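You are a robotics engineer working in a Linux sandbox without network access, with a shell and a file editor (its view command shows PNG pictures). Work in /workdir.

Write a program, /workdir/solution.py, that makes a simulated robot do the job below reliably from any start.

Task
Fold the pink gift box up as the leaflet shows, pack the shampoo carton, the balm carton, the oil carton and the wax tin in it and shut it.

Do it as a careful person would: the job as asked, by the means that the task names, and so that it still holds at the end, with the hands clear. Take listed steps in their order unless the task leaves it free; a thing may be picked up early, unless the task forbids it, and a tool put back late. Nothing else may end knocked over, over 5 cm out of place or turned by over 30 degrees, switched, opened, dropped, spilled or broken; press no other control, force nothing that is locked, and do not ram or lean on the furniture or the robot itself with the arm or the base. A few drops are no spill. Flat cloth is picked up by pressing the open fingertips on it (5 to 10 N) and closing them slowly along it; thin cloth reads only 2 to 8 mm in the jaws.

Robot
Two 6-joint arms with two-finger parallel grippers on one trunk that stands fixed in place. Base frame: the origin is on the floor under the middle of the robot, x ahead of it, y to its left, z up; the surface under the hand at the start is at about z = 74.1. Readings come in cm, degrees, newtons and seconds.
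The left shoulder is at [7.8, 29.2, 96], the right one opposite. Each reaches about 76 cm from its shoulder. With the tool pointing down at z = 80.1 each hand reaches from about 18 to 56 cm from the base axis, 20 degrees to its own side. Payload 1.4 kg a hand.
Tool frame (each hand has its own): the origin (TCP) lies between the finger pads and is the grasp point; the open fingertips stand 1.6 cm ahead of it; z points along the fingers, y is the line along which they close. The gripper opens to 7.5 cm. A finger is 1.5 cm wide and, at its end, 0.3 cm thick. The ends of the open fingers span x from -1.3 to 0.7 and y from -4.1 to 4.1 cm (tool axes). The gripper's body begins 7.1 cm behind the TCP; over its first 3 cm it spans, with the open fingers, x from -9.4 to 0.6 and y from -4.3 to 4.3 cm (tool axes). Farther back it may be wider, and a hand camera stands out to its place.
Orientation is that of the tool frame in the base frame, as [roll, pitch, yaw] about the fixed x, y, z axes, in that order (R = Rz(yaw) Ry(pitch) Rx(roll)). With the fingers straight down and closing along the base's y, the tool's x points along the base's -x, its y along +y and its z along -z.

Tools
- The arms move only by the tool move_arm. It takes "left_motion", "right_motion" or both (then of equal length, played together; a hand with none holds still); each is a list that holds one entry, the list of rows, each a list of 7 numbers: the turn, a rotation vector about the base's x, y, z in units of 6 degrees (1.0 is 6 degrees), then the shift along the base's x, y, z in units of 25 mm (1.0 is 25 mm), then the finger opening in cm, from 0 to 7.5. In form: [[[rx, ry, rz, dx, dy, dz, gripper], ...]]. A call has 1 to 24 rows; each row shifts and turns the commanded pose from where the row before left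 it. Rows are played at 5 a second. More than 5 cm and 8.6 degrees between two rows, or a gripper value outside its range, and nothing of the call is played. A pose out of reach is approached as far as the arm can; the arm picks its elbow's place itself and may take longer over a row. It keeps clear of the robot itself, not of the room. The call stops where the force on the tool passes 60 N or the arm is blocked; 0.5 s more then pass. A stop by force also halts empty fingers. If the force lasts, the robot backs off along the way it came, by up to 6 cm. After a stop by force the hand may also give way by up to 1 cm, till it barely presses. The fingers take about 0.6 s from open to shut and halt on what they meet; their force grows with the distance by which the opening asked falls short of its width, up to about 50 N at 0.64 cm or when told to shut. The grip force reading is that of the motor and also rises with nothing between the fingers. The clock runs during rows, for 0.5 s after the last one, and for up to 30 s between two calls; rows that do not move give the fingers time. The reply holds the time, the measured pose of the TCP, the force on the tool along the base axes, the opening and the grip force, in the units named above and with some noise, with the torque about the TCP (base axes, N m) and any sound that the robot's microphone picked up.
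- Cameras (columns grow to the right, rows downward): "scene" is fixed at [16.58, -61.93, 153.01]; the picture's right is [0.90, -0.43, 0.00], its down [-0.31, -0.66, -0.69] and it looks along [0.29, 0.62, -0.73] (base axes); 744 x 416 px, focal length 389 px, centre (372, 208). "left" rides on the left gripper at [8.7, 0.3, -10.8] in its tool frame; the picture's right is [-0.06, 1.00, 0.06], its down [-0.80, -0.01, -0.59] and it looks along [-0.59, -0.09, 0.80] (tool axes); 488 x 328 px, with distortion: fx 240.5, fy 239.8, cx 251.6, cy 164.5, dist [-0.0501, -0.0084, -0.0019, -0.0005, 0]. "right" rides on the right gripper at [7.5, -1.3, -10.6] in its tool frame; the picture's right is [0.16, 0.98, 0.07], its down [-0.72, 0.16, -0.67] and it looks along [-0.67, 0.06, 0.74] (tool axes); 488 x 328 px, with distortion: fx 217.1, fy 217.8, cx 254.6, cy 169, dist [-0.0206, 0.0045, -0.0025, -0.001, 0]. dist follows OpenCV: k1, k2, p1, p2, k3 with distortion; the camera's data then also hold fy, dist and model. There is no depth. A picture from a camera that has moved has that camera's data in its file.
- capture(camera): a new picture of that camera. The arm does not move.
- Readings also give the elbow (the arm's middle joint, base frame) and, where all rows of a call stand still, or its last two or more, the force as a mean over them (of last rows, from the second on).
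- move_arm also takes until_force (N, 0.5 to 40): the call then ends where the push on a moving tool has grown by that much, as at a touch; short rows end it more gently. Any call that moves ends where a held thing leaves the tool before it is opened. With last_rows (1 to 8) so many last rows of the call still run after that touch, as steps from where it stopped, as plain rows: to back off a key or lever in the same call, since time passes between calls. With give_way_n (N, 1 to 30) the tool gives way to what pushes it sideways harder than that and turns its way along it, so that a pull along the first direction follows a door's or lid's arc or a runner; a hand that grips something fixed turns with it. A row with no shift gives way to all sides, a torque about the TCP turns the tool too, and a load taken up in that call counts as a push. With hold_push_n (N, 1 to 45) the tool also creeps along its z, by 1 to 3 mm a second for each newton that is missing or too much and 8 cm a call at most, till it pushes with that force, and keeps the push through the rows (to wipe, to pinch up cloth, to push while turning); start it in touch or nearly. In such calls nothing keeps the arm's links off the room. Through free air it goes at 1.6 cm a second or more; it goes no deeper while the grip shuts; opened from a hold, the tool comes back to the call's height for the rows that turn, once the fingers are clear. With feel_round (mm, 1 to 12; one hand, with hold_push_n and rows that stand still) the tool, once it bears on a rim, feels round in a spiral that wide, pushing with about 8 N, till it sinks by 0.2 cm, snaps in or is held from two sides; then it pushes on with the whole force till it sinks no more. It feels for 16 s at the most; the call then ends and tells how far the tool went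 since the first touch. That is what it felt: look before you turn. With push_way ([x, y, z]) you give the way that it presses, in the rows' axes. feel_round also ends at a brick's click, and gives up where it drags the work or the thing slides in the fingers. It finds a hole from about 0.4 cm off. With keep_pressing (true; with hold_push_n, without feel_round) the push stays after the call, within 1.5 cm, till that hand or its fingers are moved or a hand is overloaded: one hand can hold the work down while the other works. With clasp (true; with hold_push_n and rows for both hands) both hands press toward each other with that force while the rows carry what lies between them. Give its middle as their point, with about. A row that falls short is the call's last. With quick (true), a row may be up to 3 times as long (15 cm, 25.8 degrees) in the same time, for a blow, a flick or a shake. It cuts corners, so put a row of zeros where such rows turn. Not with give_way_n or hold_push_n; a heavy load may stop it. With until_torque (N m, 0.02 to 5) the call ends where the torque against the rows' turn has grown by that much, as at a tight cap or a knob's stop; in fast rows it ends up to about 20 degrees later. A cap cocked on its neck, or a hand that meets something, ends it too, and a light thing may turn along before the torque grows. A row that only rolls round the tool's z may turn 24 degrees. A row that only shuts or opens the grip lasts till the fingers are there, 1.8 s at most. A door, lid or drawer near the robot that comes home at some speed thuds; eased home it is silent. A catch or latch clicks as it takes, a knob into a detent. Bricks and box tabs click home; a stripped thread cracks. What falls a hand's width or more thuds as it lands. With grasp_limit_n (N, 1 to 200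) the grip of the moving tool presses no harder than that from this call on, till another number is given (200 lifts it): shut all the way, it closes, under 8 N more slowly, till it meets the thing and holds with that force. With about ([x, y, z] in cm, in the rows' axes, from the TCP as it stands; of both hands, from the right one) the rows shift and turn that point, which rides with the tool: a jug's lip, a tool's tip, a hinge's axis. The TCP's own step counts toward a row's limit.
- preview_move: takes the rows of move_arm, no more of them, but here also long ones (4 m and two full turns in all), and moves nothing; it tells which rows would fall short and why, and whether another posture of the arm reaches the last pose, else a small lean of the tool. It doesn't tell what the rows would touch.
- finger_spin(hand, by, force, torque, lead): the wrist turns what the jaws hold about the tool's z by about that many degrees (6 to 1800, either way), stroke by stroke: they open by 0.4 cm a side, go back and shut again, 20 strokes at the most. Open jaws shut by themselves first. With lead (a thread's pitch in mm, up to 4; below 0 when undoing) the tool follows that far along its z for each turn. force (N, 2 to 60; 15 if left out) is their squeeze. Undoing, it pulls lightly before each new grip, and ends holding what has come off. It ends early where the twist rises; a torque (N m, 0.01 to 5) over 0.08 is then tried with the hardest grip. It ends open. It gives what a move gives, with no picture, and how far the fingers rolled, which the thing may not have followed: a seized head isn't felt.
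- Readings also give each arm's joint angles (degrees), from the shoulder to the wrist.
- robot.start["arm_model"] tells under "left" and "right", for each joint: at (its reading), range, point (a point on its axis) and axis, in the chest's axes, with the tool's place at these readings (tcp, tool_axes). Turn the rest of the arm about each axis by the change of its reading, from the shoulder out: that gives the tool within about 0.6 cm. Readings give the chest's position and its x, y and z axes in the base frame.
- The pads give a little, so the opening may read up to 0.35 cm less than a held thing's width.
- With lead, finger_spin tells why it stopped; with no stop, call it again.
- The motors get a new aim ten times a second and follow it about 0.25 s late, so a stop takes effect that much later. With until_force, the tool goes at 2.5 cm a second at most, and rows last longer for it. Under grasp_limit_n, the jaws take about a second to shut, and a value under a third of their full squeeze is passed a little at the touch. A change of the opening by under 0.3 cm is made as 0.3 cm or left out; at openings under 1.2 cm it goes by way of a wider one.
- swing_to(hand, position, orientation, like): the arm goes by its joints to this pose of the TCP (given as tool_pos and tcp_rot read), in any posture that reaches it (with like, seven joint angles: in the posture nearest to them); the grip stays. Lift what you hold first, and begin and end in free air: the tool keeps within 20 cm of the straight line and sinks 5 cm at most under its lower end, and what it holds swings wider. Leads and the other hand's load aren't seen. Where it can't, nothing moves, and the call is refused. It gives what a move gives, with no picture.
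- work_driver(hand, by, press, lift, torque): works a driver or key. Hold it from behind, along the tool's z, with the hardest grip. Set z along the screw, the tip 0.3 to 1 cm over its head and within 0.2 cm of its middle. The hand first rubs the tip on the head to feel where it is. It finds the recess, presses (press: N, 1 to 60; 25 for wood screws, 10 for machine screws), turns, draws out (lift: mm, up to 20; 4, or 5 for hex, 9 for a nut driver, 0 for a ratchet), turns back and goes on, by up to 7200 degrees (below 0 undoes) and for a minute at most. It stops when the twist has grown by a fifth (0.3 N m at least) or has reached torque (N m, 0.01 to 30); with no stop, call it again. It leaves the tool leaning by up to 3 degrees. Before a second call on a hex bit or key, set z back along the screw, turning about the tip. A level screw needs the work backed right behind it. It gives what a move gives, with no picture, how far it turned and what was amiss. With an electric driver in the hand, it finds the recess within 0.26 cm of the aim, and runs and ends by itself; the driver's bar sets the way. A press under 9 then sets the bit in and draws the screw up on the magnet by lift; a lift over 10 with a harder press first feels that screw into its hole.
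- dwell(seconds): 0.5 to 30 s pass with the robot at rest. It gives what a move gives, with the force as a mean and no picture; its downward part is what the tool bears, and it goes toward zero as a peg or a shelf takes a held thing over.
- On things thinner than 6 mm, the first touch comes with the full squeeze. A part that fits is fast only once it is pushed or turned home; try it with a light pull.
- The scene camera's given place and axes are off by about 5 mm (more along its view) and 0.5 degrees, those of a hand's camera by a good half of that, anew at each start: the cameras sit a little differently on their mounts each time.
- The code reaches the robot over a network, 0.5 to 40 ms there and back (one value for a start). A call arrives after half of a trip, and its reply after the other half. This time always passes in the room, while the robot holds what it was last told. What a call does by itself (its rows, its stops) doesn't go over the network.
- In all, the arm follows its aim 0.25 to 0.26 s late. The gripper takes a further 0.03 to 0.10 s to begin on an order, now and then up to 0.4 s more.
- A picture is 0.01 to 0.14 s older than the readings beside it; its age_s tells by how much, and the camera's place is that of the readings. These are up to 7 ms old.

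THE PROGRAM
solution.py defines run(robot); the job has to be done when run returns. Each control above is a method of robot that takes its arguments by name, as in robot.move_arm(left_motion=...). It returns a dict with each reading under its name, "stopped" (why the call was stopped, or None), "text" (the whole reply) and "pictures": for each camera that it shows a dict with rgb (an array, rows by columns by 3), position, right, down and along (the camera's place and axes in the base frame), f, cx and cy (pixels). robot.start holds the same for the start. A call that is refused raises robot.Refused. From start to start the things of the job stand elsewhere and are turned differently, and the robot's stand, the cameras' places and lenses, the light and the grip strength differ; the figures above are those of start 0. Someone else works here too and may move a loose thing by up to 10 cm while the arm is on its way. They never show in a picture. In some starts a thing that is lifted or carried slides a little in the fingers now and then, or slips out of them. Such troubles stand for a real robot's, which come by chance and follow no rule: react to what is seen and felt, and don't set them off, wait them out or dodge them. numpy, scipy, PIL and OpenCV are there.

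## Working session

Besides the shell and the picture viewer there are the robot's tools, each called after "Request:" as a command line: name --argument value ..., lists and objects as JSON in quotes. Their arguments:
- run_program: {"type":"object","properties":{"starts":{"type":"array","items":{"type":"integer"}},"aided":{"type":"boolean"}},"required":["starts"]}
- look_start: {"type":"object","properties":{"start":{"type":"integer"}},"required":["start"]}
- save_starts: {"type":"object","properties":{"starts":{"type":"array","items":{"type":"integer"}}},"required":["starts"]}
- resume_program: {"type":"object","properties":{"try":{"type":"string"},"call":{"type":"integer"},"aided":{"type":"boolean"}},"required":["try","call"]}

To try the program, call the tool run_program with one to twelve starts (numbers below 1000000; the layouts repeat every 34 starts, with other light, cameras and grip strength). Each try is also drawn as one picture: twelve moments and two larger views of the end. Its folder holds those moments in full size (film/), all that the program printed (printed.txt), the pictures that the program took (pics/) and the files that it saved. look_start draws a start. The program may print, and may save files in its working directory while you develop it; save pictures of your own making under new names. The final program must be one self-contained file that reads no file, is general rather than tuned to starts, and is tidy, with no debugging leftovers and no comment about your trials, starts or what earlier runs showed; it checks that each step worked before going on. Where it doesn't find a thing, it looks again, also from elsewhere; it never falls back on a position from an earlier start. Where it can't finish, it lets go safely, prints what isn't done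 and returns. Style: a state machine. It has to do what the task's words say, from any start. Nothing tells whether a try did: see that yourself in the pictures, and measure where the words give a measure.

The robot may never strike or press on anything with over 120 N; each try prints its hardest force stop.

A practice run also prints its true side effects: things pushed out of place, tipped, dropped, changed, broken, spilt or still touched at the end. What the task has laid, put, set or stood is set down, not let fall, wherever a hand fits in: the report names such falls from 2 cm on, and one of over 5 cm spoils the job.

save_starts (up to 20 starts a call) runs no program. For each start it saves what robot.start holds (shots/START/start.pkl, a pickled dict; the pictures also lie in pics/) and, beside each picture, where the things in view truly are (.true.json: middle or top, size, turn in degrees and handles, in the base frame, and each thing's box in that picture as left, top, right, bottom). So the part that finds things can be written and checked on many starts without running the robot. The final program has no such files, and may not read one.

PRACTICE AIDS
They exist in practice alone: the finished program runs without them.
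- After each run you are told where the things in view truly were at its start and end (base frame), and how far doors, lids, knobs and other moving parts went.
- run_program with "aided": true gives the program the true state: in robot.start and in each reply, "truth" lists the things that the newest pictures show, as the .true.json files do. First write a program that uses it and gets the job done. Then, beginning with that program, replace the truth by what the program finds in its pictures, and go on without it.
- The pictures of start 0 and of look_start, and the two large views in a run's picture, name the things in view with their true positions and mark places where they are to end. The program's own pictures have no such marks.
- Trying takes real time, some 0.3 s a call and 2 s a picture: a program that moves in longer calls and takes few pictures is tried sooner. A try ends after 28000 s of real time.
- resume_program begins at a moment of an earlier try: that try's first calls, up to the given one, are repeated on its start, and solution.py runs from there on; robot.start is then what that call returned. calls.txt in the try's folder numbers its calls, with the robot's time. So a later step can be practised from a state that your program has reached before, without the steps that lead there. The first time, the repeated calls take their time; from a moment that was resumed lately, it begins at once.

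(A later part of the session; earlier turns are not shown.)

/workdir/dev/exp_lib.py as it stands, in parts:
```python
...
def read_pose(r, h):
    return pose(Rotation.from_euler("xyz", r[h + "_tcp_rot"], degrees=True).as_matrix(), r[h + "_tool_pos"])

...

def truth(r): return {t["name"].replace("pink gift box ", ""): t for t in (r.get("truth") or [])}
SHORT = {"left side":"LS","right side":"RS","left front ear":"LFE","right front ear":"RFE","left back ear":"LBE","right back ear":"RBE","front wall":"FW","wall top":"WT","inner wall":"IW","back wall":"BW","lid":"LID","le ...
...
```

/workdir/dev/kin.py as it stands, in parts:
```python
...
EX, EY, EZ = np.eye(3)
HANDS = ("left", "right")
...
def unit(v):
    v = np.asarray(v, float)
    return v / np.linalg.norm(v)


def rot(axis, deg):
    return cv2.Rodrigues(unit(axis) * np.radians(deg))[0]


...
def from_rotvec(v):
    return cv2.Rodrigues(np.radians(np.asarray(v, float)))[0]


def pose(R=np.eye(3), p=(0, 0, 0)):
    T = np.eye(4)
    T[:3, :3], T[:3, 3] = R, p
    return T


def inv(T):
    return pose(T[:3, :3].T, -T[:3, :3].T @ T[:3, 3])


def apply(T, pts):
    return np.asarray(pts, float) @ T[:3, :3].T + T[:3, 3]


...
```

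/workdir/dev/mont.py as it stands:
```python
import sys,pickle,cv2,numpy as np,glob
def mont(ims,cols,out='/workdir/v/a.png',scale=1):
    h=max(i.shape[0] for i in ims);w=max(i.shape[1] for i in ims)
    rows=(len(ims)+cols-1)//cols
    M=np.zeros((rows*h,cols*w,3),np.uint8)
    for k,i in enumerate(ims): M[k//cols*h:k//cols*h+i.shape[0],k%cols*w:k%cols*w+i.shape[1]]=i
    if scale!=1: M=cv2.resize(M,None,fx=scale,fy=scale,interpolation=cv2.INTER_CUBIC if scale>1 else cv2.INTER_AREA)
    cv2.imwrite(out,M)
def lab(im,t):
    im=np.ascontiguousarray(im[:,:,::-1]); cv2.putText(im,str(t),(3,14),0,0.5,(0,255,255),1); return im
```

```bash
cd /workdir; head -42 runs/004*/printed.txt | cut -c1-200 | sed 's/  */ /g'
```

```text
(array([ 23.59183307, 51.42261141, 88.93765905, 23.39401893, 58.56369075, -30.80774285]), np.float64(51.05096856965183)) (array([ 63.49804676, 30.29781909, 133.83217493, -9.65775509, 104.0382799
t=3.1 left cmd [45.11 5.55 77.51] err [-0.03 0.24 0.21] [ 0.4 -0. 0.2] F [-3.6, 0.8, 1.1] g 0.0 dq [-0.1 -0.4 0.1 0.4 0.3 -0.1]
t=3.1 right cmd [27.09 -2.1 77.6 ] err [0.22 0.14 0.26] [ 0.2 -0.1 -0.5] F [1.5, 1.9, -1.3] g 0.0 dq [-0.2 -0.2 -0.5 0.6 0.1 0.2]
t=3.9 left cmd [45.11 5.55 76.01] err [0.12 0.18 0.21] [ 0.4 -0. 0.2] F [-0.6, -0.4, 0.5] g 0.0 dq [-0.2 -0.2 -0.3 0.7 0.3 -0.1]
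t=4.7 left cmd [45.11 5.55 75.71] err [0.15 0.15 0.31] [ 0.4 -0. 0.2] F [-0.2, 0.7, 0.5] g 0.0 dq [-0.1 -0.3 -0.4 0.8 0.3 -0.1]
t=5.4 left cmd [45.11 5.55 75.41] err [0.25 0.07 0.35] [ 0.2 -0.4 0.2] F [-0.1, -0.1, 0.0] g 0.0 dq [-0.1 -0.3 -0.4 0.6 0.3 0. ]
t=6.1 left cmd [45.11 5.55 75.11] err [0.27 0.09 0.43] [ 0.2 -0.4 0.2] F [-0.2, 1.0, 0.5] g 0.0 dq [-0.1 -0.4 -0.4 0.7 0.4 -0.1]
t=6.8 left cmd [45.11 5.55 74.81] err [0.25 0.05 0.52] [ 0.2 -0.4 0.2] F [0.1, 0.0, 1.3] g 0.0 dq [-0.1 -0.5 -0.5 0.9 0.4 0. ]
t=7.6 left cmd [45.11 5.55 74.51] err [0.25 0.04 0.79] [ 0.2 -0.4 0.2] F [-0.6, 0.9, 2.2] g 0.0 dq [ 0. -0.9 -0.5 1.2 0.4 0. ]
t=8.3 left cmd [45.11 5.55 74.21] err [0.27 0.06 1.06] [ 0.2 -0.4 0.2] F [-0.9, 1.9, 3.8] g 0.0 dq [-0.1 -1.2 -0.6 1.6 0.4 0. ]
t=9.1 left cmd [45.11 5.55 73.91] err [0.26 0.06 1.33] [ 0.2 -0.3 0.2] F [-1.0, 2.4, 5.4] g 0.0 dq [-0.1 -1.6 -0.6 2. 0.2 0. ]
t=9.8 left cmd [45.11 5.55 73.61] err [0.25 0.04 1.61] [ 0.1 -0.2 0.2] F [-2.8, 2.8, 6.5] g 0.0 dq [-0.1 -1.9 -0.6 2.4 0.2 0. ]
t=10.5 right cmd [27.09 -2.1 75.8 ] err [0.04 0.03 0.16] [ 0. -0. -0.3] F [-0.2, 0.4, 1.4] g 0.0 dq [ 0. -0.2 -0.2 0.4 0.1 0.2]
t=11.2 right cmd [27.09 -2.1 75.5 ] err [0.07 0.07 0.26] [ 0.1 -0.1 -0.2] F [0.4, -0.2, 0.4] g 0.0 dq [-0.1 -0.5 -0.1 0.4 0.1 0.1]
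t=12.0 right cmd [27.09 -2.1 75.2 ] err [0.07 0.08 0.26] [ 0.1 -0.1 -0.1] F [0.8, -0.2, 2.0] g 0.0 dq [ 0. -0.4 -0.2 0.4 0.1 0.1]
t=12.7 right cmd [27.09 -2.1 74.9 ] err [0.01 0.1 0.53] [ 0.1 -0.1 0. ] F [-1.6, -0.2, 6.4] g 0.0 dq [ 0.1 -1. -0.1 1.1 0.1 0.1]
z0 0.8293182430950594
t=13.5 right cmd [27.59 -2.09 75.33] err [-0.32 -0.02 0.12] [-0.1 0.1 0.3] F [-2.7, 0.1, 2.7] g 0.0 dq [ 0.4 -0.5 0.4 0.2 0. 0.1]
t=14.3 right cmd [27.89 -2.08 75.33] err [-0.58 -0.05 0.09] [-0.3 0.6 0.4] F [-4.0, -0.6, 4.4] g 0.0 dq [ 0.6 -0.7 0.3 0.9 -0.3 0.3]
t=15.0 right cmd [28.19 -2.08 75.33] err [-0.83 -0.06 0.11] [-0.4 1.2 0.5] F [-3.6, -2.0, 3.0] g 0.0 dq [ 0.8 -0.9 0.3 1.6 -0.7 0.6]
dx -1.0812760747098284
box [43.2, 0.6, 73.3] y1.0 t0 
t=15.8 right cmd [27.98 -2.08 75.81] err [-0.57 -0.08 -0.32] [-0.4 1. 0.4] F [-0.4, -0.4, -0.2] g 0.0 dq [ 0.4 0.3 0.1 0.6 -0.6 0.3]
 A 5 box [43.2, 0.6, 73.3] y1.0 t0 | box [43.2, 0.6, 73.3] y1.0 t0 
t=16.6 right cmd [28.03 -2.08 76.19] err [-0.35 -0.17 -0.4 ] [-0.3 0.9 0.2] F [-1.1, 0.9, -0.8] g 0.0 dq [ 0.1 0.5 0.2 0.1 -0.6 0.2]
 A 10 box [43.2, 0.6, 73.3] y1.0 t0 | box [43.2, 0.6, 73.3] y1.0 t0 
t=17.6 right cmd [28.32 -2.07 76.9 ] err [-0.3 -0.05 -0.36] [-0.1 0.5 0.2] F [-1.0, 0.4, 0.1] g 0.0 dq [ 0.2 0.5 0.2 -0.2 -0.4 0.2]
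 A 20 box [43.2, 0.6, 73.3] y1.0 t0 | box [43.2, 0.6, 73.3] y1.0 t0 
t=18.6 right cmd [29. -2.06 77.78] err [-0.13 -0.08 -0.31] [-0.4 0.2 0. ] F [0.6, -0.9, -0.6] g 0.0 dq [ 0.1 0.6 0. -0.1 -0. 0.2]
 A 35 box [43.2, 0.6, 73.3] y1.0 t0 | box [43.2, 0.6, 73.3] y1.0 t0 
t=19.5 right cmd [29.92 -2.05 78.34] err [-0.07 -0.11 -0.2 ] [-0.4 0. -0. ] F [-0.4, -0.9, -1.0] g 0.0 dq [ 0.1 0.5 -0. -0.1 0.2 0.1]
 A 50 box [43.2, 0.6, 73.3] y1.0 t0 | box [43.2, 0.6, 73.3] y1.0 t0 
t=20.5 right cmd [31.13 -2.03 78.81] err [-0.04 -0.07 -0.14] [-0.3 -0.1 -0.1] F [-1.2, 0.1, 0.6] g 0.0 dq [ 0. 0.3 -0. -0.1 0.2 0.1]
 A 70 box [43.2, 0.6, 73.3] y1.0 t0 | box [43.2, 0.6, 73.3] y1.0 t0 
t=21.5 right cmd [32.36 -2. 79.03] err [0.13 0.11 0.24] [ 0.3 -0.4 -0.1] F [0.4, -1.0, 0.0] g 0.0 dq [ 0.1 -0.3 -0.1 -0.1 0.2 0. ]
 A 90 box [43.2, 0.6, 73.3] y1.0 t0 | box [43.2, 0.6, 73.3] y1.0 t0 
t=22.7 right cmd [30.56 -2.04 78.55] err [ 0.07 -0.12 -0.2 ] [-0.4 0.4 0.1] F [1.3, 0.1, -0.7] g 0.0 dq [-0.3 0.4 -0.3 0.4 -0.3 -0.4]
 A 60 box [43.2, 0.6, 73.3] y1.0 t0 | box [43.2, 0.6, 73.3] y1.0 t0 
t=23.7 right cmd [29.6 -2.05 77.74] err [0.12 0.15 0.21] [ 0.1 -0. 0.1] F [0.4, -0.1, 0.6] g 0.0 dq [-0. -0.2 -0.4 0.5 -0.1 -0.2]
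 A 40 box [43.2, 0.6, 73.3] y1.0 t0 | box [43.2, 0.6, 73.3] y1.0 t0 
t=24.7 right cmd [28.98 -2.06 76.66] err [0.1 0.1 0.24] [0. 0.1 0.2] F [-0.5, -0.1, 0.8] g 0.0 dq [-0.1 -0.3 -0.4 0.7 -0.1 -0.2]
 A 20 box [43.2, 0.6, 73.3] y1.0 t0 | box [43.2, 0.6, 73.3] y1.0 t0 
```

```bash
cd /workdir; cat > dev/cam.py <<'E'


class View:
    """One picture with its lens and its camera pose (camera to base)."""

    def __init__(self, pic):
        self.rgb = np.asarray(pic["rgb"], np.uint8)
        self.h, self.w = self.rgb.shape[:2]
        u, _, vt = np.linalg.svd(np.column_stack([pic["right"], pic["down"], pic["along"]]))
        self.T = pose(u @ vt, pic["position"])
        self.f = np.array([pic["f"], pic.get("fy") or pic["f"]], float)
        self.c = np.array([pic["cx"], pic["cy"]], float) - 0.5
        self.dist = np.zeros(5) if pic.get("dist") is None else np.asarray(pic["dist"], float)

    def lens(self, P):
        z = np.maximum(P[..., 2], 0.5)
        x, y = P[..., 0] / z, P[..., 1] / z
        k1, k2, p1, p2, k3 = self.dist
        r = np.minimum(x * x + y * y, 2.6)
        g = 1 + r * (k1 + r * (k2 + r * k3))
        xc, yc = np.clip(x, -1.6, 1.6), np.clip(y, -1.6, 1.6)
        u = x * g + 2 * p1 * xc * yc + p2 * (r + 2 * xc * xc)
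        v = y * g + p1 * (r + 2 * yc * yc) + 2 * p2 * xc * yc
        return np.stack([u, v], -1) * self.f + self.c

    def project(self, pts, T=None):
        return self.lens(apply(inv(self.T if T is None else T), pts))

    def rays(self, px):
        K = np.array([[self.f[0], 0, self.c[0]], [0, self.f[1], self.c[1]], [0, 0, 1]])
        n = cv2.undistortPoints(np.asarray(px, float).reshape(-1, 1, 2), K, self.dist).reshape(-1, 2)
        return np.column_stack([n, np.ones(len(n))])

    def on_plane(self, px, z, T=None):
        T = self.T if T is None else T
        d = self.rays(px) @ T[:3, :3].T
        return T[:3, 3] + d * ((z - T[2, 3]) / np.minimum(d[:, 2], -1e-3))[:, None]
E
cat > dev/tools.py <<'E'
import sys,json,pickle,glob
sys.path.insert(0,'/workdir/dev')
from mont import mont,lab
for _f in ['kin','cam']: exec(open(f'/workdir/dev/{_f}.py').read())
np.set_printoptions(precision=2,suppress=True,linewidth=200)
def shot(i):
    s=pickle.load(open(f'/workdir/shots/{i}/start.pkl','rb'));T={}
    for c in ['scene','left','right']:
        for t in json.load(open(f'/workdir/shots/{i}/pics/000_{c}.true.json'))['things']: T[t['name'].replace('pink gift box ','')]=t
    return s,T
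def boxpose(T):
    b=T['pink gift box'];return pose(rot(EZ,b['yaw']),b['centre'][:2]+[b['centre'][2]-.15])
E
python3 - <<'E'
exec(open('/workdir/dev/tools.py').read())
from collections import defaultdict
acc=defaultdict(list)
for i in range(34):
    s,T=shot(i);B=boxpose(T)
    far=[T[n]['pivot'] for n in ['lid flap','lid'] if n in T]
    if not far or 'inner wall' not in T: continue
    d=np.array(far[0])-T['inner wall']['pivot'];B[:3,:3]=rot(EZ,np.degrees(np.arctan2(-d[0],d[1])))
    B[2,3]=T['pink gift box']['foot_top_z'][0]
    acc['top'].append([0,0,T['pink gift box']['foot_top_z'][1]-B[2,3]])
    for n,t in T.items():
        if 'pivot' in t:
            acc[n+' pivot'].append(apply(inv(B),t['pivot']));acc[n+' centre'].append(apply(inv(B),t['centre']))
            if 'handles' in t: acc[n+' handle'].append(apply(inv(B),t['handles'][0]))
for k in sorted(acc): print(k,np.mean(acc[k],0),np.std(acc[k],0),len(acc[k]))
S=25
gx,gy=np.meshgrid(np.arange(-16,16,1/S),np.arange(-20,34,1/S),indexing='ij')
ref=None;st=[]
for i in [4,23,9,12,30,3,13,20,27,6]:
    s,T=shot(i);v=View(s['pictures']['scene']);B=boxpose(T)
    px=v.project(apply(B,np.stack([gx,gy,gx*0+.3],-1))).astype(np.float32)
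    im=cv2.remap(v.rgb,px[...,0],px[...,1],cv2.INTER_CUBIC).astype(np.float32)
    p=np.clip(np.log((im[...,0]+10)/(im[...,1]+10)),-1,1);p=np.clip((p-np.percentile(p,15))/(np.percentile(p,70)-np.percentile(p,15)),0,1)
    if ref is None: ref=p
    H=np.eye(3,dtype=np.float32)
    for sg in (15,4):
        _,H=cv2.findTransformECC(cv2.GaussianBlur(ref,(0,0),sg),cv2.GaussianBlur(p,(0,0),sg),H[:2].copy(),cv2.MOTION_AFFINE,(3,50,1e-5),None,1)
    st.append((cv2.warpAffine(im,H,im.shape[1::-1],flags=cv2.INTER_CUBIC|cv2.WARP_INVERSE_MAP,borderMode=cv2.BORDER_REPLICATE),H))
Hm=np.mean([h for _,h in st],0);print(Hm)
im=cv2.warpAffine(np.mean([a for a,_ in st],0),Hm,im.shape[1::-1],borderMode=cv2.BORDER_REPLICATE)
im=np.clip((im-60)*1.6,0,255).astype(np.uint8)[:,:,::-1].copy()
cv2.imwrite('/workdir/v/blank.png',im)
E
```

```text
back wall centre [ 0.   10.52  0.13] [0.04 0.04 0.05] 21
back wall pivot [-0.01  8.15  0.13] [0.05 0.04 0.05] 21
front wall centre [ -0.   -10.54   0.13] [0.05 0.04 0.05] 21
front wall pivot [-0.   -8.17  0.13] [0.04 0.04 0.05] 21
inner wall centre [ -0.01 -15.86   0.13] [0.04 0.04 0.05] 22
inner wall handle [ -0.01 -17.37   0.13] [0.04 0.04 0.05] 22
inner wall pivot [ -0.   -13.54   0.13] [0.03 0.04 0.05] 22
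left back ear centre [-11.51  10.46   0.13] [0.04 0.04 0.05] 21
left back ear handle [-10.54  12.47   0.13] [0.05 0.05 0.05] 21
left back ear pivot [-11.58   7.83   0.13] [0.05 0.03 0.05] 21
left front ear centre [-11.51 -10.75   0.13] [0.05 0.04 0.05] 21
left front ear handle [-10.55 -13.01   0.13] [0.04 0.04 0.05] 21
left front ear pivot [-11.59  -7.82   0.13] [0.05 0.04 0.05] 21
left lid wing centre [-10.51  20.83   0.13] [0.05 0.03 0.05] 21
left lid wing handle [-11.79  21.91   0.13] [0.05 0.04 0.05] 21
left lid wing pivot [-8.7  20.53  0.13] [0.05 0.05 0.05] 21
left side centre [-11.53   0.01   0.13] [0.05 0.04 0.05] 19
left side pivot [-9.15 -0.01  0.13] [0.04 0.03 0.05] 19
lid centre [-0.01 20.52  0.13] [0.05 0.04 0.05] 21
lid flap centre [ 0.01 30.08  0.12] [0.04 0.04 0.04] 14
lid flap handle [ 0.01 31.25  0.12] [0.06 0.04 0.04] 14
lid flap pivot [ 0.01 28.16  0.12] [0.04 0.04 0.04] 14
lid pivot [-0.   12.85  0.13] [0.04 0.05 0.05] 21
right back ear centre [11.52 10.44  0.13] [0.02 0.02 0.05] 3
right back ear handle [11.05 12.42  0.13] [0.01 0.01 0.05] 3
right back ear pivot [11.57  7.8   0.13] [0.01 0.04 0.05] 3
right front ear centre [ 11.5  -10.72   0.14] [0.04 0.04 0.05] 7
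right front ear handle [ 11.05 -13.01   0.14] [0.04 0.04 0.05] 7
right front ear pivot [11.57 -7.79  0.14] [0.04 0.04 0.05] 7
right lid wing centre [10.5  20.83  0.12] [0.05 0.02 0.04] 4
right lid wing handle [11.81 21.85  0.12] [0.03 0.02 0.04] 4
right lid wing pivot [ 8.7  20.53  0.12] [0.01 0.05 0.04] 4
right side centre [11.54 -0.01  0.15] [0.04 0.04 0.05] 4
right side pivot [9.19 0.01 0.15] [0.02 0.05 0.05] 4
top [0.  0.  0.3] [0. 0. 0.] 22
wall top centre [ -0.01 -13.21   0.13] [0.04 0.03 0.05] 21
wall top pivot [ -0.01 -12.87   0.13] [0.05 0.04 0.05] 21
[[  1.01   0.   -17.12]
 [ -0.     1.02   1.82]]
```

View /workdir/v/blank.png

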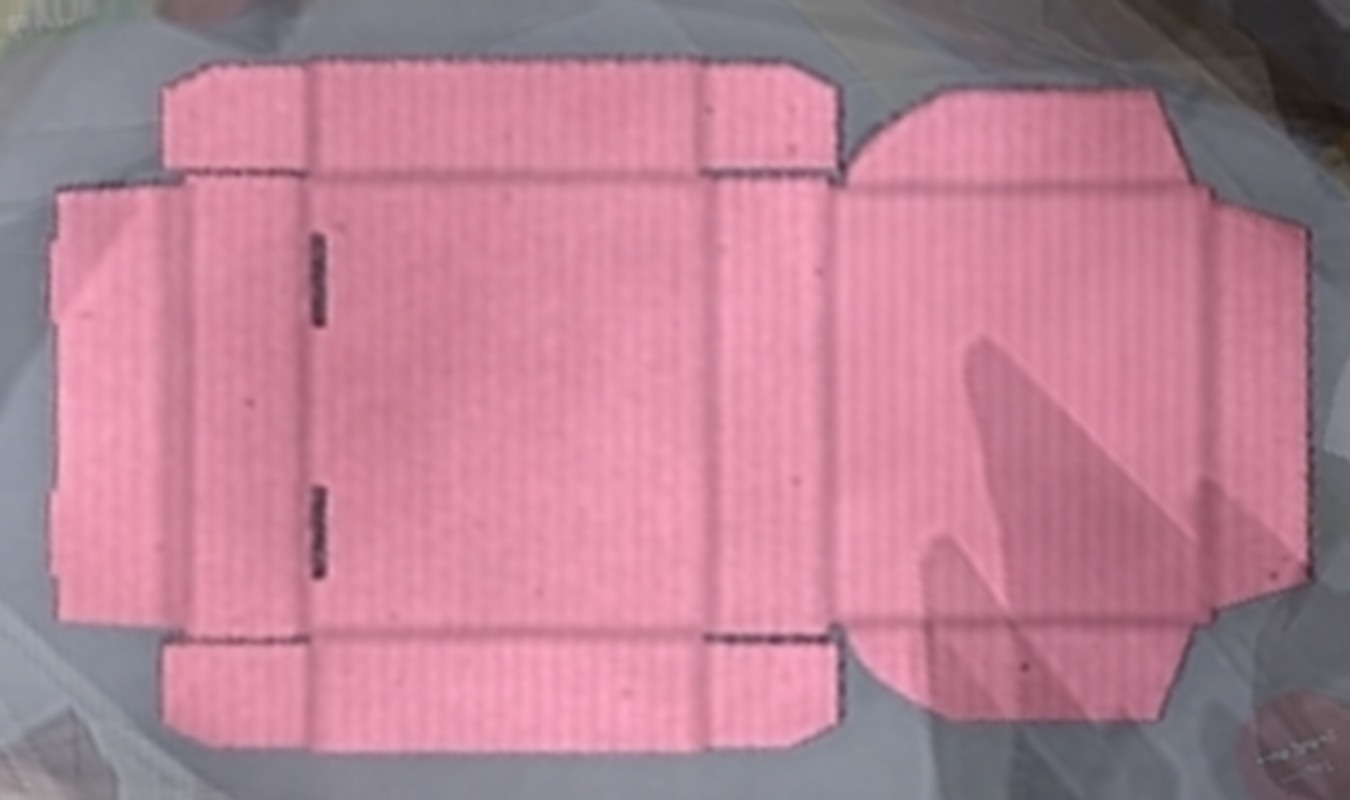

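```bash
cd /workdir; python3 - <<'E'
exec(open('/workdir/dev/tools.py').read())
L=pickle.load(open('/workdir/runs/004_start15/log.pkl','rb'))
mont([lab(e['reply']['pictures'][e['cam']]['rgb'][:328,:488] if e['cam']!='scene' else cv2.resize(e['reply']['pictures']['scene']['rgb'][90:254,220:464],None,fx=2,fy=2),f"{i} {e['cam']}") for i,e in enumerate(L) if i in (1,2,4,5)],2,scale=1.8)
E
```

```text
(no output)
```

View /workdir/v/a.png

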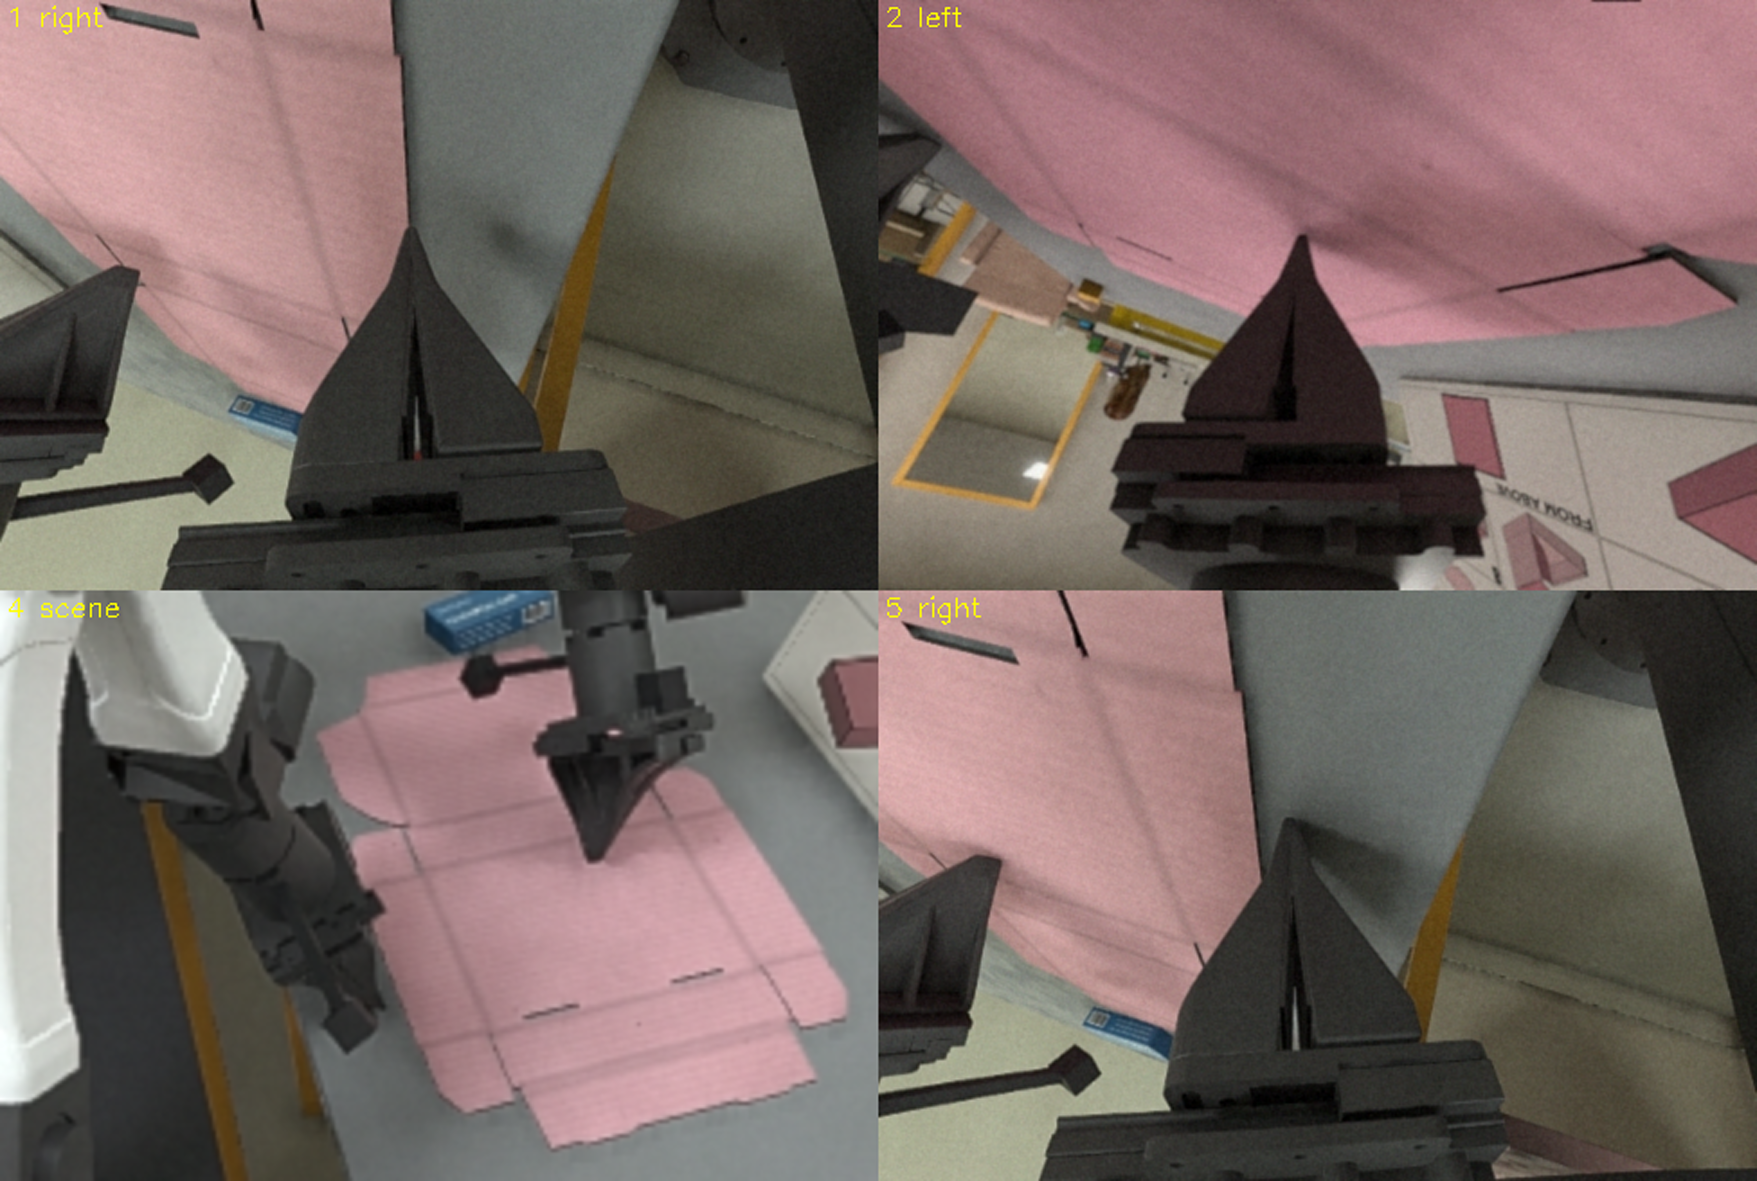

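```bash
cd /workdir; cat > dev/model.py <<'E'


# The blank in its own frame: origin on the table under the floor's middle, y toward the lid.
MID, HALF = 0.14, 0.08
WX, WY, WALL = 9.16, 8.16, 4.72


def mirrored(half):
    return half + [(-x, y) for x, y in half[::-1]]


def blank_panels():
    """name: (parent, point on the crease, crease axis, outline)."""
    P = {
        "floor": (None, (0, 0), EX, mirrored([(WX, -WY), (WX, WY)])),
        "front": ("floor", (0, -WY), -EX, mirrored([(WX, -12.88), (WX, -WY)])),
        "rim": ("front", (0, -12.88), -EX, mirrored([(8.68, -13.54), (8.68, -12.88)])),
        "inner": ("rim", (0, -13.54), -EX, mirrored([(3.4, -17.95), (3.4, -18.18), (6.75, -18.18), (6.75, -17.95),
                                                     (8.68, -17.95), (8.68, -13.54)])),
        "back": ("floor", (0, WY), EX, mirrored([(WX, WY), (WX, 12.87)])),
        "lid": ("back", (0, 12.87), EX, mirrored([(8.7, 12.87), (8.7, 28.16)])),
        "flap": ("lid", (0, 28.16), EX, mirrored([(8.2, 28.16), (7.0, 32.0)])),
    }
    for s, tag in ((1, "+"), (-1, "-")):
        for name, parent, at, axis, outline in (
            ("side", "floor", (WX, 0), -s * EY, [(WX, -7.82), (13.9, -7.82), (13.9, 7.82), (WX, 7.82)]),
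            ("fear", "side" + tag, (0, -7.82), -EX,
             [(9.36, -13.66), (12.55, -13.66), (13.72, -11.7), (13.72, -7.82), (9.36, -7.82)]),
            ("bear", "side" + tag, (0, 7.82), EX,
             [(9.36, 7.82), (13.72, 7.82), (13.72, 11.3), (12.55, 13.1), (9.36, 13.1)]),
            ("wing", "lid", (8.7, 0), -s * EY,
             [(8.7, 13.5), (9.7, 13.85), (10.9, 15.0), (11.8, 16.3), (12.5, 17.7), (12.5, 26.0), (8.7, 27.45)]),
        ):
            P[name + tag] = (parent, (s * at[0], at[1]), axis, [(s * x, y) for x, y in outline][::s])
    return P


PANELS = blank_panels()
NAMES = list(PANELS)
SLOTS = [[(x, -7.78), (x, -7.26), (x + 3.65, -7.26), (x + 3.65, -7.78)] for x in (-6.9, 3.25)]


def cell(xy):
    ij = np.rint((np.asarray(xy) + (16, 20)) * 20)
    return np.clip(ij, 0, (639, 1079)).astype(np.int32)


def blank_map():
    """Raster of the flat blank: each cell holds its panel's number, or -1."""
    M = np.full((1080, 640), -1, np.int32)
    for i, name in enumerate(NAMES):
        cv2.fillPoly(M, [cell(PANELS[name][3])], i)
    for slot in SLOTS:
        cv2.fillPoly(M, [cell(slot)], -1)
    return M


MAP = blank_map()


def panel_at(xy):
    ij = cell(xy)
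    return MAP[ij[..., 1], ij[..., 0]]


def edge_samples(step=0.5):
    """Points along all panel edges: panel number, place, direction, and the panel across the edge."""
    out = []
    for i, name in enumerate(NAMES):
        for loop in [PANELS[name][3]] + (SLOTS if name == "floor" else []):
            loop = np.array(loop, float)
            for a, b in zip(loop, np.roll(loop, -1, 0)):
                n, t = int(round(np.linalg.norm(b - a) / step)), unit(b - a)
                for k in range(n):
                    p = a + (b - a) * (k + 0.5) / n
                    out.append((i, *p, *t, panel_at(p + 0.09 * np.array([t[1], -t[0]]))))
    return np.array(out)


EDGES = edge_samples()


def folded(angles):
    """Pose of each panel (flat coordinates to box frame) for these crease angles."""
    T = {}
    for name, (parent, at, axis, _) in PANELS.items():
        R, o = rot(axis, angles.get(name, 0.0)), np.array([*at, MID])
        T[name] = T[parent] @ pose(R, o - R @ o) if parent else np.eye(4)
    return T


def first_hit(panels, eye, targets):
    """For rays from eye through targets: the first panel met (-1 for none), and how far along (1 at the target)."""
    which, far = np.full(len(targets), -1), np.full(len(targets), np.inf)
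    for i, name in enumerate(NAMES):
        Ti = inv(panels[name])
        o, d = apply(Ti, eye), (targets - eye) @ Ti[:3, :3].T
        t = (MID + HALF * np.sign(o[2] - MID) - o[2]) / np.where(abs(d[:, 2]) < 1e-6, 1e-6, d[:, 2])
        hit = (t > 0) & (t < far) & (panel_at(o[:2] + t[:, None] * d[:, :2]) == i)
        which[hit], far[hit] = i, t[hit]
    return which, far


def sample(img, px):
    px = np.asarray(px, np.float32)
    return cv2.remap(img, px[..., 0], px[..., 1], cv2.INTER_LINEAR, borderMode=cv2.BORDER_REPLICATE)
E
cat > dev/track0.py <<'E'


def visible_edges(view, T, panels):
    """Edge samples that the camera at T (box frame) sees, with their picture normals and what lies beyond each."""
    idx = EDGES[:, 0].astype(int)
    M = np.array([panels[n] for n in NAMES])[idx]
    eye = T[:3, 3]
    flat = np.column_stack([EDGES[:, 1:3], np.full(len(idx), MID), np.ones(len(idx))])
    P = np.einsum("nij,nj->ni", M, flat)[:, :3]
    facing = np.einsum("ni,ni->n", M[:, :3, 2], eye - P) / np.linalg.norm(eye - P, axis=1)
    flat[:, 2] += HALF * np.sign(facing)
    P = np.einsum("nij,nj->ni", M, flat)[:, :3]
    px = view.project(P, T)
    along = view.project(P + 0.5 * np.einsum("nij,nj->ni", M[:, :3, :2], EDGES[:, 3:5]), T) - px
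    length = np.linalg.norm(along, axis=1) + 1e-6
    normal = np.column_stack([-along[:, 1], along[:, 0]]) * (np.sign(facing) / length)[:, None]
    depth = apply(inv(T), P)[:, 2]
    ok = (depth > 3) & (abs(facing) > 0.1) & (px > 4).all(1) & (px < (view.w - 5, view.h - 5)).all(1)
    k = np.flatnonzero(ok)
    if len(k):
        k = k[(1 - first_hit(panels, eye, P[k])[1]) * depth[k] < 0.3]
    if not len(k):
        return None
    behind = first_hit(panels, eye, eye + view.rays(px[k] + 2.5 * normal[k]) @ T[:3, :3].T)[0]
    return dict(panel=idx[k], flat=flat[k], px=px[k], normal=normal[k], behind=behind, length=length[k], k=k)


def fit_outline(view, T0, pivot, sig_p, sig_r, angles=None, reach=(24, 16, 10, 7, 5, 3, 2, 1.5, 1.5)):
    panels = folded(angles or {})
    M = np.array([panels[n] for n in NAMES])
    rgb = cv2.GaussianBlur(view.rgb.astype(np.float32), (0, 0), 0.8)
    pink = rgb[..., 0] - rgb[..., 1] - np.maximum(0, rgb[..., 1] - rgb[..., 2])
    bright = rgb.max(2)
    def cam(x):
        R = from_rotvec(x[3:])
        return pose(R, pivot + x[:3] - R @ pivot) @ T0
    x = np.zeros(6)
    prior = np.diag(1 / np.concatenate([np.broadcast_to(sig_p, 3), np.broadcast_to(sig_r, 3)]) ** 2.0)
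    for sg in reach:
        T = cam(x)
        e = visible_edges(view, T, panels)
        if e is None: return None
        e = {k: v[e["behind"] < 0] for k, v in e.items()}
        if len(e["px"]) < 8: return None
        P = np.einsum("nij,nj->ni", M[e["panel"]], e["flat"])[:, :3]
        s = np.arange(-int(2 * sg) - 4, int(2 * sg) + 5)
        line = e["px"][:, None] + s[None, :, None] * e["normal"][:, None]
        prof = sample(pink, line)
        level = max(np.percentile(prof.max(1), 65), 8)
        prof = np.minimum(prof, 1.2 * level) / level
        g = prof[:, :-2] - prof[:, 2:]
        lum = sample(bright, line)
        lit = np.roll(lum, -3, 1)[:, 1:-1] > 0.38 * np.roll(lum, 3, 1)[:, 1:-1]
        score = g * lit * np.exp(-0.5 * (s[1:-1] / (sg + 1)) ** 2)
        score[:, 1:-1] *= (g[:, 1:-1] >= g[:, 2:]) & (g[:, 1:-1] >= g[:, :-2])
        j = score[:, 2:-2].argmax(1) + 2
        r = np.arange(len(j))
        a, b, c = g[r, j - 1], g[r, j], g[r, j + 1]
        d = s[j + 1] + np.clip(0.5 * (c - a) / np.maximum(2 * b - a - c, 1e-3), -0.5, 0.5)
        w0 = (b > 0.2) * (score[r, j] > 0) * np.minimum(e["length"] / 8, 1)
        J = np.stack([((view.project(P, cam(x + 0.01 * u)) - e["px"]) * e["normal"]).sum(1) / 0.01 for u in np.eye(6)], 1)
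        dx = np.zeros(6)
        for scale in (sg, 0.6 * sg, 0.4 * sg):
            w = w0 / (1 + ((d - J @ dx) / scale) ** 2) ** 2 / max(1, 0.3 * sg) ** 2
            H = J.T @ (J * w[:, None])
            dx = np.linalg.solve(H + prior, J.T @ (w * d) - prior @ x)
        x += dx
    res = d - J @ dx
    good = (w0 > 0) & (abs(res) < 1.2)
    return dict(T=cam(x), x=x, H=H, sd=np.sqrt(np.diag(np.linalg.inv(H + prior))), n=int(good.sum()), of=int((w0 > 0).sum()), res=res, k=e["k"], found=w0 > 0, J=J, e=e)


def draw(view, T, angles=None, scale=1):
    im = cv2.resize(view.rgb, None, fx=scale, fy=scale, interpolation=cv2.INTER_CUBIC)
    e = visible_edges(view, T, folded(angles or {}))
    if e:
        for p, b in zip(e["px"], e["behind"]):
            cv2.circle(im, tuple(np.rint((p + 0.5) * scale - 0.5).astype(int).tolist()), 1 if scale > 1 else 0, (0, 255, 0) if b < 0 else (0, 0, 255), -1)
    return im
E
sed -i "s/\['kin','cam'\]/['kin','cam','model','track0','exp_lib']/" dev/tools.py
python3 - <<'E'
exec(open('/workdir/dev/tools.py').read())
ims=[]
for i in range(0,20):
    s,T=shot(i);B=boxpose(T);o=[]
    for h in HANDS:
        v=View(s['pictures'][h]);t=time.time()
        f=fit_outline(v,inv(B)@v.T,apply(inv(B),s[h+'_tool_pos']),1.5,4)
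        if f: o+=[h[0],B[:3,:3]@f['x'][:3],(B[:3,:3]@f['x'][3:]).round(1),f['n'],f['of']];ims.append(lab(draw(v,f['T']),i))
    print(i,*o)
print(time.time()-t)
s,T=shot(15);B=boxpose(T)
for run in ['003','004']:
  for e in pickle.load(open(f'/workdir/runs/{run}_start15/log.pkl','rb'))[:20]:
    h=e['cam']
    if h=='scene':continue
    v=View(e['reply']['pictures'][h]);Tt=read_pose(e['last'],h)
    f=fit_outline(v,inv(B)@v.T,apply(inv(B),Tt[:3,3]),1.5,4)
    print(h[0],np.delete(e['last'][h+'_joint angles'],2).round(0),B[:3,:3]@f['x'][:3],(B[:3,:3]@f['x'][3:]).round(1),'tool',Tt[:3,:3].T@B[:3,:3]@f['x'][:3],(Tt[:3,:3].T@B[:3,:3]@f['x'][3:]).round(1),f['n'],f['of'],f['sd'][:3].max().round(2))
E
```

```text
0 l [-0.08  0.8  -0.05] [ 1.9  4.  -1.4] 291 323 r [ 0.36 -0.03 -0.36] [-2.5 -1.   1.8] 233 261
1 l [ 0.07  0.21 -0.52] [ 1.  -0.4 -1.8] 256 269 r [ 0.1  -0.18  0.48] [-0.4  0.7 -4.9] 240 257
2 l [-0.53 -0.8  -0.47] [-1.4 -2.  -0.1] 283 293 r [-0.05  0.49 -0.48] [ 1.  -2.3  1.9] 244 267
3 l [ 0.63  0.06 -0.33] [ 0.7  0.5 -0.4] 105 106 r [ 0.01 -0.04 -0.06] [-2.1  0.9 -3.1] 280 294
4 l [-0.34 -0.77  0.14] [-0.7  1.8  0.6] 114 116 r [-0.66  0.05  0.32] [ 0.3  0.9 -0.6] 206 234
5 l [-0.13  0.31 -0.19] [1.  0.7 4.4] 290 306 r [-0.43  0.11 -0.17] [-1.6 -1.6 -1.6] 198 221
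6 l [ 0.38  0.53 -0.6 ] [1.4 0.8 1.3] 246 255 r [ 0.06  0.96 -0.72] [ 1.1 -3.4  2.2] 281 287
7 l [-0.02 -0.68 -0.59] [ 0.2 -3.7 -1.3] 278 306 r [ 0.22  0.33 -0.03] [0.9 1.1 1.7] 280 302
8 l [ 0.05  0.17 -0.65] [-0.2  1.5 -1.3] 251 257 r [-0.13 -0.2  -0.26] [-1.1  3.1 -2. ] 277 296
9 l [ 0.86  1.1  -0.29] [ 3.3  1.9 -1.1] 236 240 r [ 0.08  0.08 -0.12] [-0.8  0.5 -1.9] 273 301
10 l [ 0.06 -0.5  -0.53] [-1.5 -0.6 -1.7] 273 294 r [ 0.19  0.05 -0.  ] [-1.3 -1.8 -0.5] 234 259
11 l [-0.32 -0.05  0.08] [-1.1 -1.7  2. ] 271 294 r [ 0.1  -0.32 -0.3 ] [-1.4  1.  -3.7] 311 336
12 l [ 0.41 -0.17  0.37] [-0.8 -0.9 -1.4] 116 118 r [-0.02  0.44 -0.24] [-0.   1.4 -0.9] 272 296
13 l [-0.17  0.41  0.06] [ 2.5 -1.5 -0.9] 150 150 r [ 0.2  -0.44 -0.54] [-1.3 -0.2  3.4] 234 255
14 l [-0.26 -0.13  0.24] [-1.3 -1.7  1.2] 254 296 r [ 0.43 -1.06 -0.29] [-4.5  2.3  0.9] 319 348
15 l [ 0.41  0.43 -0.43] [-0.2  0.8  1.2] 273 305 r [ 0.14  0.01 -0.57] [-0.7  1.4 -2.1] 264 295
16 l [-0.15 -0.31 -0.41] [-1.1 -0.6  1.9] 247 254 r [ 0.2   0.33 -0.31] [ 1.2  0.2 -3.9] 247 270
17 l [ 0.   -0.41 -0.15] [ 1.8 -0.6  2.5] 192 210 r [ 0.17 -0.45  0.45] [-3.7 -0.   5.6] 251 289
18 l [-0.03  0.46 -0.43] [-0.   2.4  5. ] 263 290 r [ 0.19 -0.   -0.13] [ 0.4  1.9 -1. ] 248 271
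19 l [-0.6  -0.26 -0.63] [-0.6 -1.3 -2. ] 260 272 r [-0.12  0.09  0.58] [-0.5  1.6  2.6] 199 223
0.04790163040161133
r [33. 29. 68. 83. 90. 33.] [ 0.47 -0.3  -0.67] [-0.6  1.6 -2. ] tool [-0.47 -0.31  0.67] [0.6 1.6 2. ] 225 249 0.17
r [33. 34. 60. 88. 89. 33.] [ 0.46 -0.1  -0.69] [-0.7  1.4 -1.8] tool [-0.49 -0.1   0.67] [0.6 1.4 1.8] 228 248 0.18
r [44. 27. 89. 56. 98. 43.] [ 0.54 -0.59 -0.86] [-0.8  1.6 -1.7] tool [-0.34 -0.59  0.95] [1.2 1.6 1.5] 199 221 0.09
r [ 34.  21. 107.  40.  88. -11.] [-0.26 -0.1  -0.7 ] [-0.7  1.8 -1.8] tool [0.4  0.11 0.62] [-0.4  1.8  2. ] 258 277 0.09
r [ 32.  24. 101.  48.  80. -57.] [-0.49 -0.36 -0.43] [-1.1  2.3 -2. ] tool [0.45 0.49 0.33] [-1.8  1.2  2.4] 209 235 0.12
r [ 26.  27. 119.  12.  53. -57.] [-0.14 -0.57 -0.27] [-1.1  3.8 -0.8] tool [ 0.6   0.14 -0.18] [-2.2  1.1  3.2] 201 211 0.07
r [ 19.  30. 126.  -9.  54.  35.] [ 0.56 -0.08 -0.47] [-0.  3. -1.] tool [-0.48 -0.39  0.39] [0.7 1.4 2.8] 167 171 0.05
r [  1.  10. 153. -36.  17.  53.] [ 0.6   0.23 -0.27] [ 0.8  3.3 -0.2] tool [-0.53 -0.22  0.4 ] [-0.1  0.4  3.4] 119 128 0.14
l [ 17.   5. 109.  50.  48. -66.] [0.06 0.04 0.12] [0.3 1.9 1.3] tool [-0.06  0.06 -0.12] [ 0.4  0.3 -2.3] 125 126 0.55
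l [37. 28. 72. 80. 90. 37.] [ 0.41  0.72 -0.53] [0.5 0.7 1.3] tool [-0.41  0.72  0.52] [-0.5  0.7 -1.3] 243 262 0.18
l [ 24.  47.  88.  28.  59. -31.] [ 0.22  0.58 -0.21] [0.3 1.5 1.5] tool [ 0.4   0.5  -0.15] [ 0.1  0.5 -2.1] 140 143 0.13
r [ 63.  24. 133.  -2. 104. -34.] [ 0.11 -0.99 -0.83] [-1.9  1.9 -1.7] tool [1.16 0.25 0.5 ] [-1.7  2.4  1.2] 104 111 0.27
l [ 24.  51.  88.  24.  59. -31.] [ 0.14  0.62 -0.13] [0.3 1.4 1.4] tool [ 0.42  0.42 -0.25] [ 0.2  0.4 -1.9] 128 135 0.15
r [ 64.  29. 134.  -8. 104. -34.] [ 0.21 -1.15 -0.73] [-1.9  1.9 -1.7] tool [1.31 0.13 0.41] [-1.7  2.4  1.2] 82 87 0.17
r [ 62.  28. 133.  -6. 103. -35.] [ 0.27 -0.88 -1.01] [-1.5  1.8 -1.1] tool [1.12 0.18 0.77] [-1.7  1.8  0.9] 71 80 0.17
r [ 62.  28. 133.  -6. 103. -35.] [ 0.12 -1.   -0.98] [-1.7  1.8 -0.9] tool [1.2  0.31 0.65] [-1.7  1.9  0.6] 76 80 0.29
r [ 62.  28. 133.  -6. 103. -35.] [-0.03 -1.07 -0.7 ] [-1.9  2.3 -1.6] tool [1.19 0.33 0.32] [-2.1  2.3  1.3] 82 89 0.14
r [ 62.  27. 132.  -4. 103. -36.] [-0.03 -1.06 -0.64] [-2.   2.3 -1.5] tool [1.17 0.31 0.27] [-2.1  2.4  1.2] 84 89 0.16
r [ 61.  26. 131.  -2. 103. -37.] [-0.04 -1.08 -0.62] [-1.8  2.5 -1.3] tool [1.18 0.31 0.25] [-2.3  2.2  1. ] 92 102 0.17
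r [ 59.  25. 130.  -1. 102. -38.] [-0.02 -1.05 -0.56] [-1.8  2.7 -1.4] tool [1.14 0.28 0.21] [-2.5  2.2  1.2] 96 107 0.23
r [ 57.  25. 128.   1. 102. -40.] [-0.01 -0.77 -1.02] [-1.5  1.9 -1.4] tool [0.98 0.45 0.68] [-1.7  1.9  1.1] 101 109 0.14
```

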